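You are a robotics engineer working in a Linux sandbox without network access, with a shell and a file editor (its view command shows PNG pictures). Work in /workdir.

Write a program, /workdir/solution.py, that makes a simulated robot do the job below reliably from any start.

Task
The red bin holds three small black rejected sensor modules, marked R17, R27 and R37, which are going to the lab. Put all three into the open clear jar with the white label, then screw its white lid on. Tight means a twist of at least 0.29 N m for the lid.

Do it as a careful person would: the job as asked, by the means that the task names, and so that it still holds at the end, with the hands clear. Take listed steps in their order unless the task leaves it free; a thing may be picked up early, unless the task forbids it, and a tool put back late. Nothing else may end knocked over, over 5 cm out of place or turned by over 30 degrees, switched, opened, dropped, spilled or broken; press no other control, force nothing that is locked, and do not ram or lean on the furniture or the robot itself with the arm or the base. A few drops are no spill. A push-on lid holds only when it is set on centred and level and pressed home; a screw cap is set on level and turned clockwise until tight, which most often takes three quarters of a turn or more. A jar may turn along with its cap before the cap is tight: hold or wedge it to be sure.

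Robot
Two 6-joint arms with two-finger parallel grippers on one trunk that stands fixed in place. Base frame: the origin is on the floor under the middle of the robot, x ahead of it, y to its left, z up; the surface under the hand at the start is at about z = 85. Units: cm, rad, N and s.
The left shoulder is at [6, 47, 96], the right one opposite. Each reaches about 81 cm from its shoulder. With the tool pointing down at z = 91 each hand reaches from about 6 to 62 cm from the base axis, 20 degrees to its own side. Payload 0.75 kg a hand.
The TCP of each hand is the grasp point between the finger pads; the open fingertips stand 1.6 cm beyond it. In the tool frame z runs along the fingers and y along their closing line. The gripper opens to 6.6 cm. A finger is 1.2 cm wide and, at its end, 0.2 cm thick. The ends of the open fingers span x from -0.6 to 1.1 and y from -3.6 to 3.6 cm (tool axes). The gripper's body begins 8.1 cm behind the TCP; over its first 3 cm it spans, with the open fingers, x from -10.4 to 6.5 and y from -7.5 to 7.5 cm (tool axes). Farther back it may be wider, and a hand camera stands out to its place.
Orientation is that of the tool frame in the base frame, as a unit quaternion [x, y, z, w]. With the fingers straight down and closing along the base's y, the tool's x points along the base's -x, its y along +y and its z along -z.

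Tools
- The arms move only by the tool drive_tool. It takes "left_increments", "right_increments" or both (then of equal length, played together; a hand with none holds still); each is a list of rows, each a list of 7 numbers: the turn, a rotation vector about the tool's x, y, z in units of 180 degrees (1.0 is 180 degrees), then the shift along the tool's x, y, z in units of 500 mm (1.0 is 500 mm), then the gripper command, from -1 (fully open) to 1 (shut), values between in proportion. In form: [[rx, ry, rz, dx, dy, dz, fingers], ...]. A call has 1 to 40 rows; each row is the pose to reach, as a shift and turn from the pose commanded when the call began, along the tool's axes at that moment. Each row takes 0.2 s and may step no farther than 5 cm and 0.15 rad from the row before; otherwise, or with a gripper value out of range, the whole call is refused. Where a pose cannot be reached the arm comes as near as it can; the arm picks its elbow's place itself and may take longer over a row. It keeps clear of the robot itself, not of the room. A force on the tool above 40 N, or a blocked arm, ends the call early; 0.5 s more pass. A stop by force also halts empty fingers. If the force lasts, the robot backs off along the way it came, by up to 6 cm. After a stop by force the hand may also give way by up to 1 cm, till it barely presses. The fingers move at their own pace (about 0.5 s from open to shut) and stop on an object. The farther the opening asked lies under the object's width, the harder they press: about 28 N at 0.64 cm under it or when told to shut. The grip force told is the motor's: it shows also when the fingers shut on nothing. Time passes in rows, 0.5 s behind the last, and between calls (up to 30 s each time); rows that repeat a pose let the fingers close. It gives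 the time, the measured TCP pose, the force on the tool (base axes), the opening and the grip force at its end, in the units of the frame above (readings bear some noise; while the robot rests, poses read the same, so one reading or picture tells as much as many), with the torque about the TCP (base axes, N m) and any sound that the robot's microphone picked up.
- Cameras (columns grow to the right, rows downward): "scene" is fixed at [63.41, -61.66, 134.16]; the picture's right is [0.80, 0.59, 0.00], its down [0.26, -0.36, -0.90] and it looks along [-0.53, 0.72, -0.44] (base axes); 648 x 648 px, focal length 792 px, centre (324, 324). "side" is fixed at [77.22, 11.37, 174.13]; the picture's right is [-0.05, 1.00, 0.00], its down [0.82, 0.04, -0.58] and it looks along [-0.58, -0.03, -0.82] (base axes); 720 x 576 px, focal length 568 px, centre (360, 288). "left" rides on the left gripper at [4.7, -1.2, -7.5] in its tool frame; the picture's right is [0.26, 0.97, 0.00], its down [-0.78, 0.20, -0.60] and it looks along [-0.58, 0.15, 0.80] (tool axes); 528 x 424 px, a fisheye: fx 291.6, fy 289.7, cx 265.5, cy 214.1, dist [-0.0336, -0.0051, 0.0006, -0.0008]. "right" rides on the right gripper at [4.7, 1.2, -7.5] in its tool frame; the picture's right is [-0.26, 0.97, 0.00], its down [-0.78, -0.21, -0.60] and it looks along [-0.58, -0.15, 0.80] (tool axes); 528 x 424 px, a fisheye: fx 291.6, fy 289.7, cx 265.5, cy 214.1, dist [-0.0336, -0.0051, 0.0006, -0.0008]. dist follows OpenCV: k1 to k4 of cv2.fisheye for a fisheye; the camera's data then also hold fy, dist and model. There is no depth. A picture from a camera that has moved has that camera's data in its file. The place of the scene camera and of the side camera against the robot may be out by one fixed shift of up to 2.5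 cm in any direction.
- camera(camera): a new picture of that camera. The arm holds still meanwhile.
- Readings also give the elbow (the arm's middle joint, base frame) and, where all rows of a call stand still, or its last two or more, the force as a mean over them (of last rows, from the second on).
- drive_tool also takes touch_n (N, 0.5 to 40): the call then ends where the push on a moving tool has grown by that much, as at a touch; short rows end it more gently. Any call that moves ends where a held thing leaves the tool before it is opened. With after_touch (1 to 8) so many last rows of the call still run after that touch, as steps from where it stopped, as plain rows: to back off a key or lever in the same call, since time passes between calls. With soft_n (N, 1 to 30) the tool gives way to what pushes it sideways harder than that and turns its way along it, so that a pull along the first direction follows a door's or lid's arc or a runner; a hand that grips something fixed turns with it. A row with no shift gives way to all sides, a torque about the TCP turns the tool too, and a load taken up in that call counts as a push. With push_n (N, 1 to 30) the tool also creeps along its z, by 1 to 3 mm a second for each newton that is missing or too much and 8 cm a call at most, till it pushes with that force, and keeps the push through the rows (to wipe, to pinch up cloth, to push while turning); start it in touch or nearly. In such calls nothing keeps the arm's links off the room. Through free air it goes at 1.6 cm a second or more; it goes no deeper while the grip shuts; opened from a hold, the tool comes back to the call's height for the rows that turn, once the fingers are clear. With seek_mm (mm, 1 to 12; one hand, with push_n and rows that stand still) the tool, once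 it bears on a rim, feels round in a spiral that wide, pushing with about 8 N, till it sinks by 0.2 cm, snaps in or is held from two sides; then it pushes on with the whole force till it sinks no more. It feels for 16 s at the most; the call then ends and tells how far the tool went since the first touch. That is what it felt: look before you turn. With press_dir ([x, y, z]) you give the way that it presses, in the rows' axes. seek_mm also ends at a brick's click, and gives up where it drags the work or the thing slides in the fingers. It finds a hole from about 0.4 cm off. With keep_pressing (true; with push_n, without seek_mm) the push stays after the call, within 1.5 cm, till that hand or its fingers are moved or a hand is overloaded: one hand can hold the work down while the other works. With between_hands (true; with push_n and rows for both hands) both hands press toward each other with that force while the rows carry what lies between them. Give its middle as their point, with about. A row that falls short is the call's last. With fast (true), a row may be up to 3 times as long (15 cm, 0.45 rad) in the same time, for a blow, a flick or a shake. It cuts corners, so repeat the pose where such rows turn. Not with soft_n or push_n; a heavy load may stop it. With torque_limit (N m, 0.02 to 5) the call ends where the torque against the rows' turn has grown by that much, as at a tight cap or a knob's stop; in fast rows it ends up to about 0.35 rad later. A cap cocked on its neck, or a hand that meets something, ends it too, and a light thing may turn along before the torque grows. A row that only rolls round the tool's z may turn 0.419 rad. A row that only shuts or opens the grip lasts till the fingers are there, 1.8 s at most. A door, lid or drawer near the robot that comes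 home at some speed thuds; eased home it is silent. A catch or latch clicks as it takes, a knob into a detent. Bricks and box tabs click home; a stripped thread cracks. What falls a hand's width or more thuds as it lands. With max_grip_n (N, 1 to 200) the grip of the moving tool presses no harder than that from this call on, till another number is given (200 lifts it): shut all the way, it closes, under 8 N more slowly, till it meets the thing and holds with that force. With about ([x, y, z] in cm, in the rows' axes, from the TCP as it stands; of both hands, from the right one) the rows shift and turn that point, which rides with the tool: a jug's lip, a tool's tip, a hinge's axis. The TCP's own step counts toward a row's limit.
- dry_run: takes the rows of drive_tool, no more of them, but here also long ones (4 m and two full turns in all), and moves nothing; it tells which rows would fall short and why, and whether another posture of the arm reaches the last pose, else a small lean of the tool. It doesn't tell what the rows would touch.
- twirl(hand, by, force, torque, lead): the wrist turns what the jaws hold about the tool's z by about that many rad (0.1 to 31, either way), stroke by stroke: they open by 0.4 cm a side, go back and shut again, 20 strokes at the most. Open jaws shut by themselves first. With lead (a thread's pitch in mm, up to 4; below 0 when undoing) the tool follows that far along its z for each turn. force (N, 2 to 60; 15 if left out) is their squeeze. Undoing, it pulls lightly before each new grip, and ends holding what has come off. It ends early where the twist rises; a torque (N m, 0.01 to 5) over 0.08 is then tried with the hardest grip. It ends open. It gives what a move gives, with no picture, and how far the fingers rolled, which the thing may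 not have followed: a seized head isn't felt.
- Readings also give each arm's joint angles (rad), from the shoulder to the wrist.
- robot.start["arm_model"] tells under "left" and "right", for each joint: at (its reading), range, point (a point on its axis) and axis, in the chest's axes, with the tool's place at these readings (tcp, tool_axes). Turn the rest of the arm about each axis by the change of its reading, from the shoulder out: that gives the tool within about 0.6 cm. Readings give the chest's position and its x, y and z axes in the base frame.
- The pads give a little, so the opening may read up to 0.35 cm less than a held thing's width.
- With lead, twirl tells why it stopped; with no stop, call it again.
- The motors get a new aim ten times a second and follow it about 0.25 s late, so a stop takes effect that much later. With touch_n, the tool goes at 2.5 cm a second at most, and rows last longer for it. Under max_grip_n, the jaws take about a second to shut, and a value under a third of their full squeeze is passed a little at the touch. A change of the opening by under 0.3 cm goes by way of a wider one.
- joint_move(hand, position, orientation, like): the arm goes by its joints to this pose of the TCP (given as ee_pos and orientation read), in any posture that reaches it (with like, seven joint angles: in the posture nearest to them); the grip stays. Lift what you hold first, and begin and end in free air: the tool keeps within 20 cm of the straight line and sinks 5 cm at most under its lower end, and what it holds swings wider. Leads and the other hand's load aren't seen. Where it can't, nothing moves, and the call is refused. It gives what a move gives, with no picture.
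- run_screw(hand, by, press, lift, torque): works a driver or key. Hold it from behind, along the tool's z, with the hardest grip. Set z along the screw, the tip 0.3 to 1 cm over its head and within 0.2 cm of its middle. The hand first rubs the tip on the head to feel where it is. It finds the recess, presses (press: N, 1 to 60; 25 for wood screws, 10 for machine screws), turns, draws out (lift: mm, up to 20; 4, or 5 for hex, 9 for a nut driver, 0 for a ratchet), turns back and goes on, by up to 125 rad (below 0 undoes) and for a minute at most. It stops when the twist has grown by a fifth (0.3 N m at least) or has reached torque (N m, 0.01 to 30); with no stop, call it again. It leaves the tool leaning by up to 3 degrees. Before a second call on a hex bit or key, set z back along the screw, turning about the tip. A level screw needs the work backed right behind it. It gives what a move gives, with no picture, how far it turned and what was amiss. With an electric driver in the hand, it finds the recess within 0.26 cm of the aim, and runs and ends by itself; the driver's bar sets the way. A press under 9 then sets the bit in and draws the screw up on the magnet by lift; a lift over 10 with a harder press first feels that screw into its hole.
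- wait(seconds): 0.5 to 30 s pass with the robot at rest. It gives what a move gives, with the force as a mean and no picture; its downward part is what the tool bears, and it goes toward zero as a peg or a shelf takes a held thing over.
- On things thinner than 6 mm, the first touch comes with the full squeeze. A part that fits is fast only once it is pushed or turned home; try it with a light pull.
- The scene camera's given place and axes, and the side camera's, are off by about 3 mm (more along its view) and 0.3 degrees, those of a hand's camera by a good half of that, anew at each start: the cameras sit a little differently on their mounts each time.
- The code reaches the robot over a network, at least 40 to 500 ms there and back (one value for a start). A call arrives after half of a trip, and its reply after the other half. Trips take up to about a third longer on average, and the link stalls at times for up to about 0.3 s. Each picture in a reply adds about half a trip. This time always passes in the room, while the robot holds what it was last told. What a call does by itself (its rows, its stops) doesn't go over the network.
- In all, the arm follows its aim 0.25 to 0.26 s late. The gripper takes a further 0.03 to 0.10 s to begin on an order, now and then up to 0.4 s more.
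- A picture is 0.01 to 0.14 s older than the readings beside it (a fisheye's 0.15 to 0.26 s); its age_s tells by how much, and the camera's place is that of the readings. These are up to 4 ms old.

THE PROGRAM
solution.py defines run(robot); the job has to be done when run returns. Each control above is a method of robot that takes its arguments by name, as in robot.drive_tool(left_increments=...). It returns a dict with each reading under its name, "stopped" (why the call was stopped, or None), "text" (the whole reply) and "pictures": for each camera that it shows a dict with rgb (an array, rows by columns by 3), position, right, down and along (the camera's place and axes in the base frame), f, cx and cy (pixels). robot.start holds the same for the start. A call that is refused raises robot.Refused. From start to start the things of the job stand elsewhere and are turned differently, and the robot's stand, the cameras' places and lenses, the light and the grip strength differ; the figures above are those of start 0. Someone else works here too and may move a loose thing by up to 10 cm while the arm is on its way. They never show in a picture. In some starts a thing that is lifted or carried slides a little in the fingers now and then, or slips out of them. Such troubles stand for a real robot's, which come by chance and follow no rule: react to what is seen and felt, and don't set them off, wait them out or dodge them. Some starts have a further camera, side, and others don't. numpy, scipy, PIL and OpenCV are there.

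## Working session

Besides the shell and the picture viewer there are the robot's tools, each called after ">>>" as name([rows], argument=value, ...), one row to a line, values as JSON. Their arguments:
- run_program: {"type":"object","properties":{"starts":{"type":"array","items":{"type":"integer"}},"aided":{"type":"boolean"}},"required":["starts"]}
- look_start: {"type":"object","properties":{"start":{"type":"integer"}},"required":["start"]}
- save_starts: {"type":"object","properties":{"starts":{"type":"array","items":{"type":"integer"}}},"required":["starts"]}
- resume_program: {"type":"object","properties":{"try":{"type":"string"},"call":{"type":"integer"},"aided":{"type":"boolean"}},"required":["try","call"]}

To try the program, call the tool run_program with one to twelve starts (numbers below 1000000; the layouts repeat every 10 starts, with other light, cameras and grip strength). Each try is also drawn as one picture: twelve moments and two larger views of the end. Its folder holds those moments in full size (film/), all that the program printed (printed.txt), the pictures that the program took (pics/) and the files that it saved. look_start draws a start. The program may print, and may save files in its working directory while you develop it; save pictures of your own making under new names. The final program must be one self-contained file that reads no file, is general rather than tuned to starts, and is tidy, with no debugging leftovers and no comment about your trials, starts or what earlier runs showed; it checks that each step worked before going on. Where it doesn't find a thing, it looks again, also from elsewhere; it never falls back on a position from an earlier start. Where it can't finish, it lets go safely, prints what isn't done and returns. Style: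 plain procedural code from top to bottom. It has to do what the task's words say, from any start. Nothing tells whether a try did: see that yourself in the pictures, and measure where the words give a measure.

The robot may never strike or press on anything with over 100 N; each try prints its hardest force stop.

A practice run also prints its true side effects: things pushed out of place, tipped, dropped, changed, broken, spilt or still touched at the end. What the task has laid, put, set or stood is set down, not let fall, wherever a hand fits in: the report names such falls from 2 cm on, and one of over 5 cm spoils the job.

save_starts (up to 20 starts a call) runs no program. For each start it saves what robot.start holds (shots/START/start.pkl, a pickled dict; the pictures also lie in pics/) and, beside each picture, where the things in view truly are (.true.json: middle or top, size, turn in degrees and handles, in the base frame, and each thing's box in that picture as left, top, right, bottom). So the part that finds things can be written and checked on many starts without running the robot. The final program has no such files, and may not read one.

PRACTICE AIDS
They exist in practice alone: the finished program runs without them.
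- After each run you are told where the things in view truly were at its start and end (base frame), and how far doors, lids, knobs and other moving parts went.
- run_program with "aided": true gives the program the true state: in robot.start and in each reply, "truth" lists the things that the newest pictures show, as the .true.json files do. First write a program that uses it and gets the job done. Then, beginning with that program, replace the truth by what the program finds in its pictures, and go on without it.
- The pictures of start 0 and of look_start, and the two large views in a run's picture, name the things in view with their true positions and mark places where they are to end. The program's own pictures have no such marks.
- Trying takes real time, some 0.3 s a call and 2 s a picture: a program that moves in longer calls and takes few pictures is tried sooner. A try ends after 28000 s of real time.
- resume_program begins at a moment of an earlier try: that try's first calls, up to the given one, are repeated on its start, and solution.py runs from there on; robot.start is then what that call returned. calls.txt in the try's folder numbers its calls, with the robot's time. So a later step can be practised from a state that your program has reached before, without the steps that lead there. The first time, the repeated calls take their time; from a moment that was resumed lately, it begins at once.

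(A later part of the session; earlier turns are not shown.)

View /workdir/dev/moved038.png

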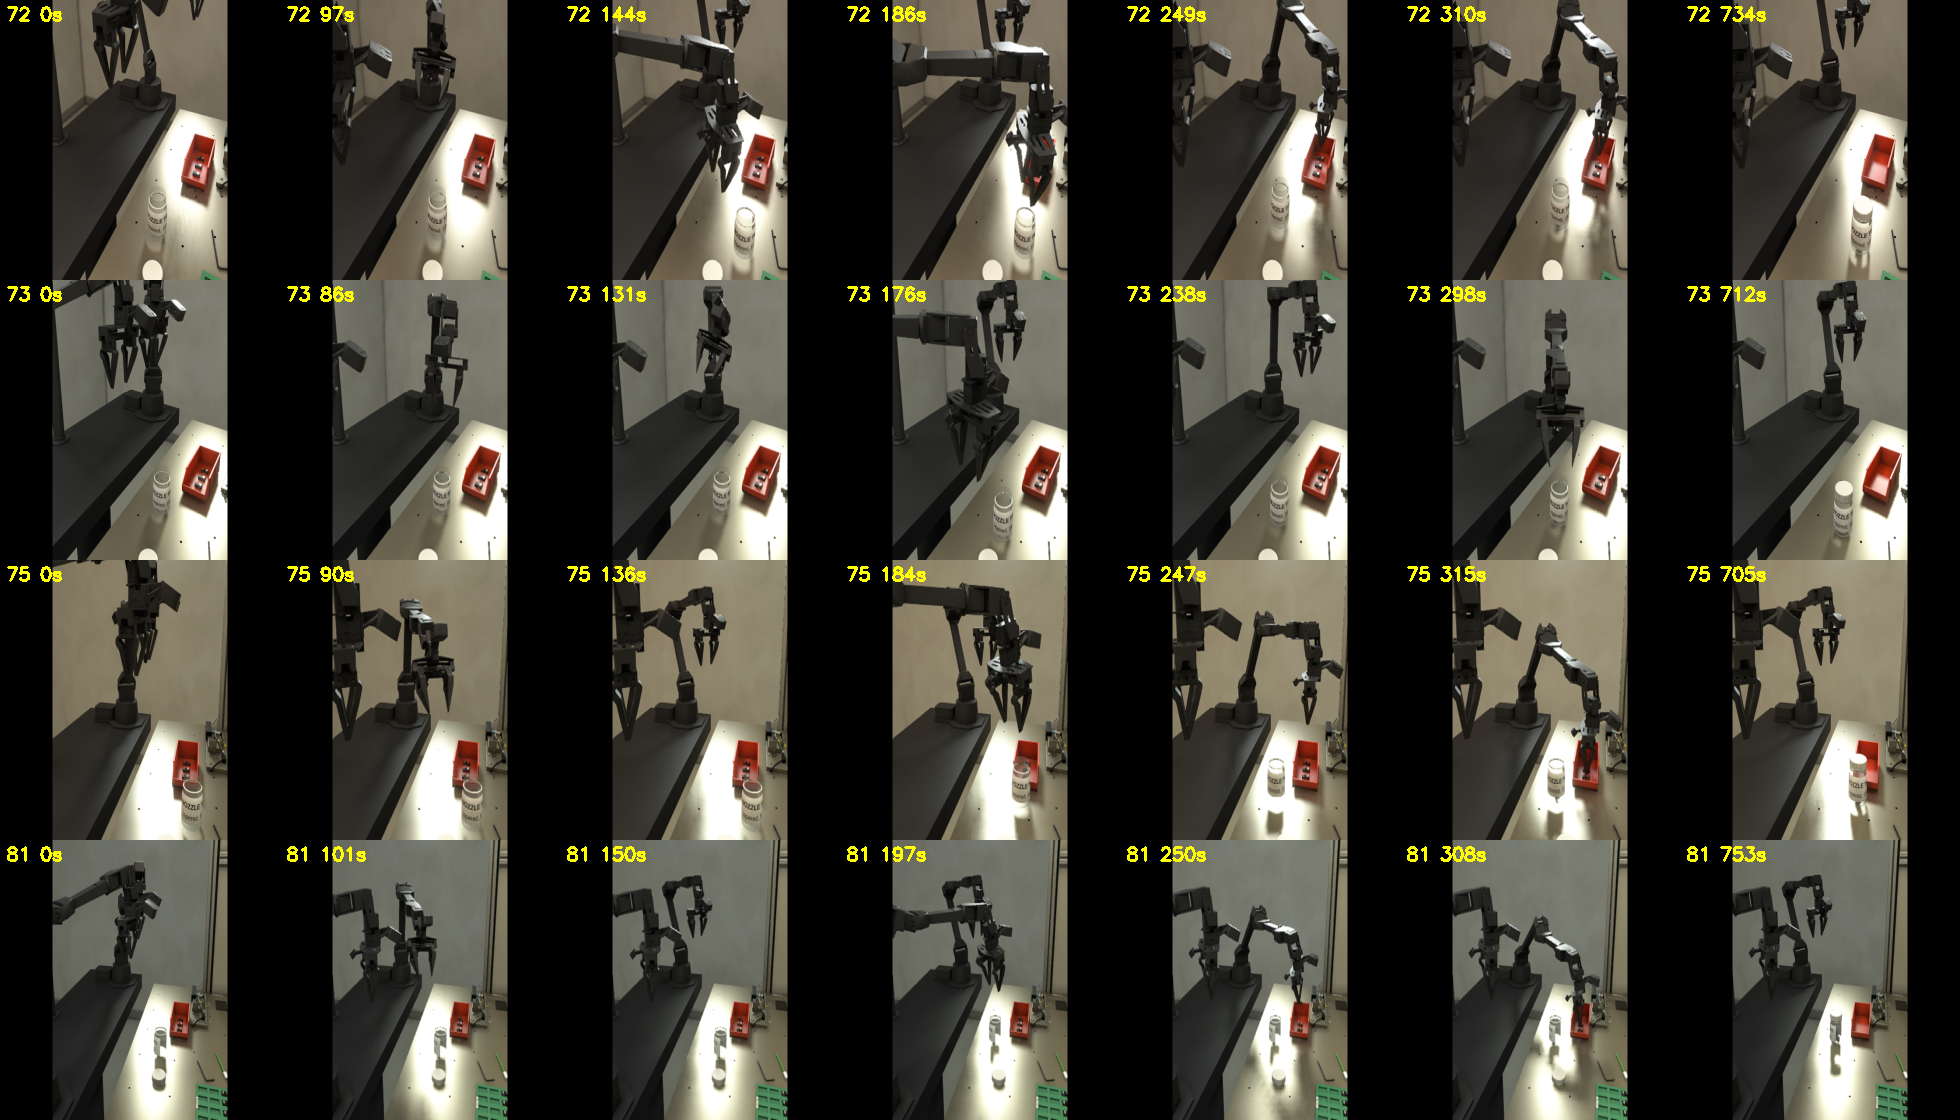

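View /workdir/dev/ends038.png

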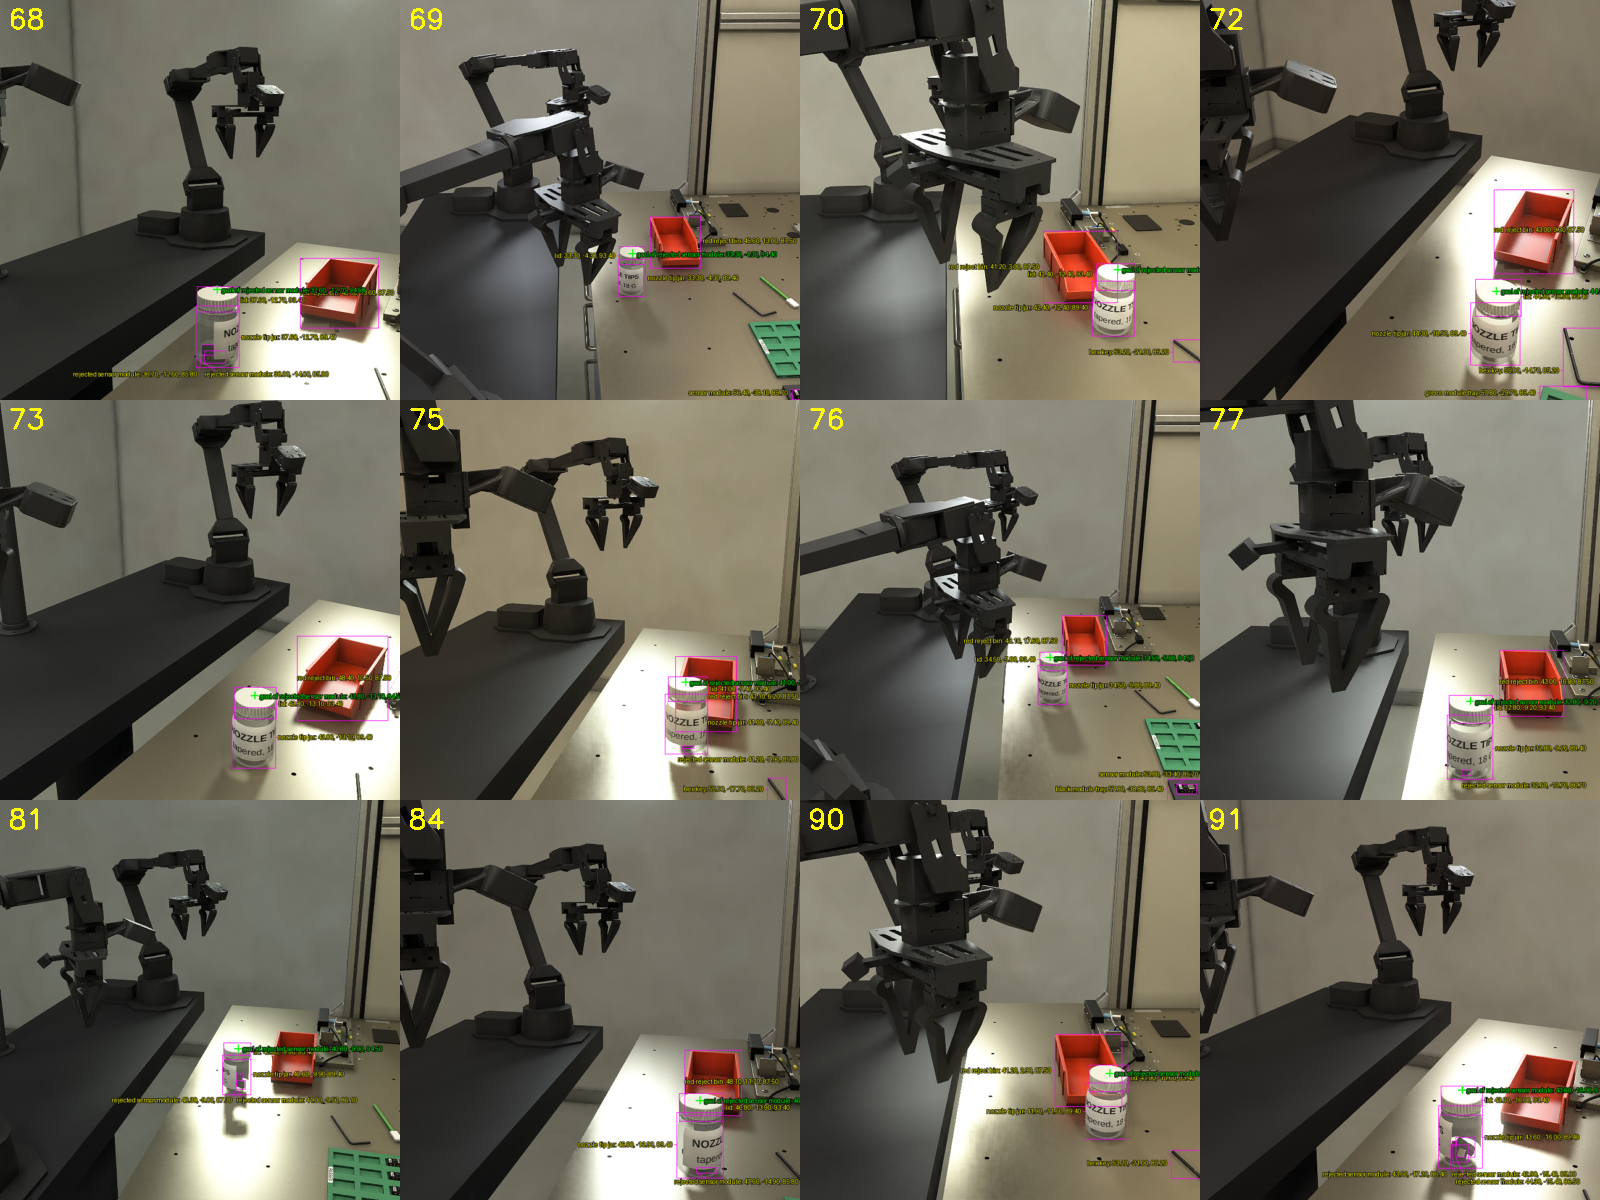

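```bash
cd /workdir && md5sum solution.py solution_final_036.py && python3 -m py_compile solution.py && echo compiles && wc -l solution.py && grep -nE "open\(|pickle|truth|\.true|imwrite|imread|\.save\(|np\.load" solution.py || echo "no file access or truth use"
```

```text
2fa860531faadf5dc6db7b940e201106  solution.py
2fa860531faadf5dc6db7b940e201106  solution_final_036.py
compiles
1364 solution.py
no file access or truth use
```

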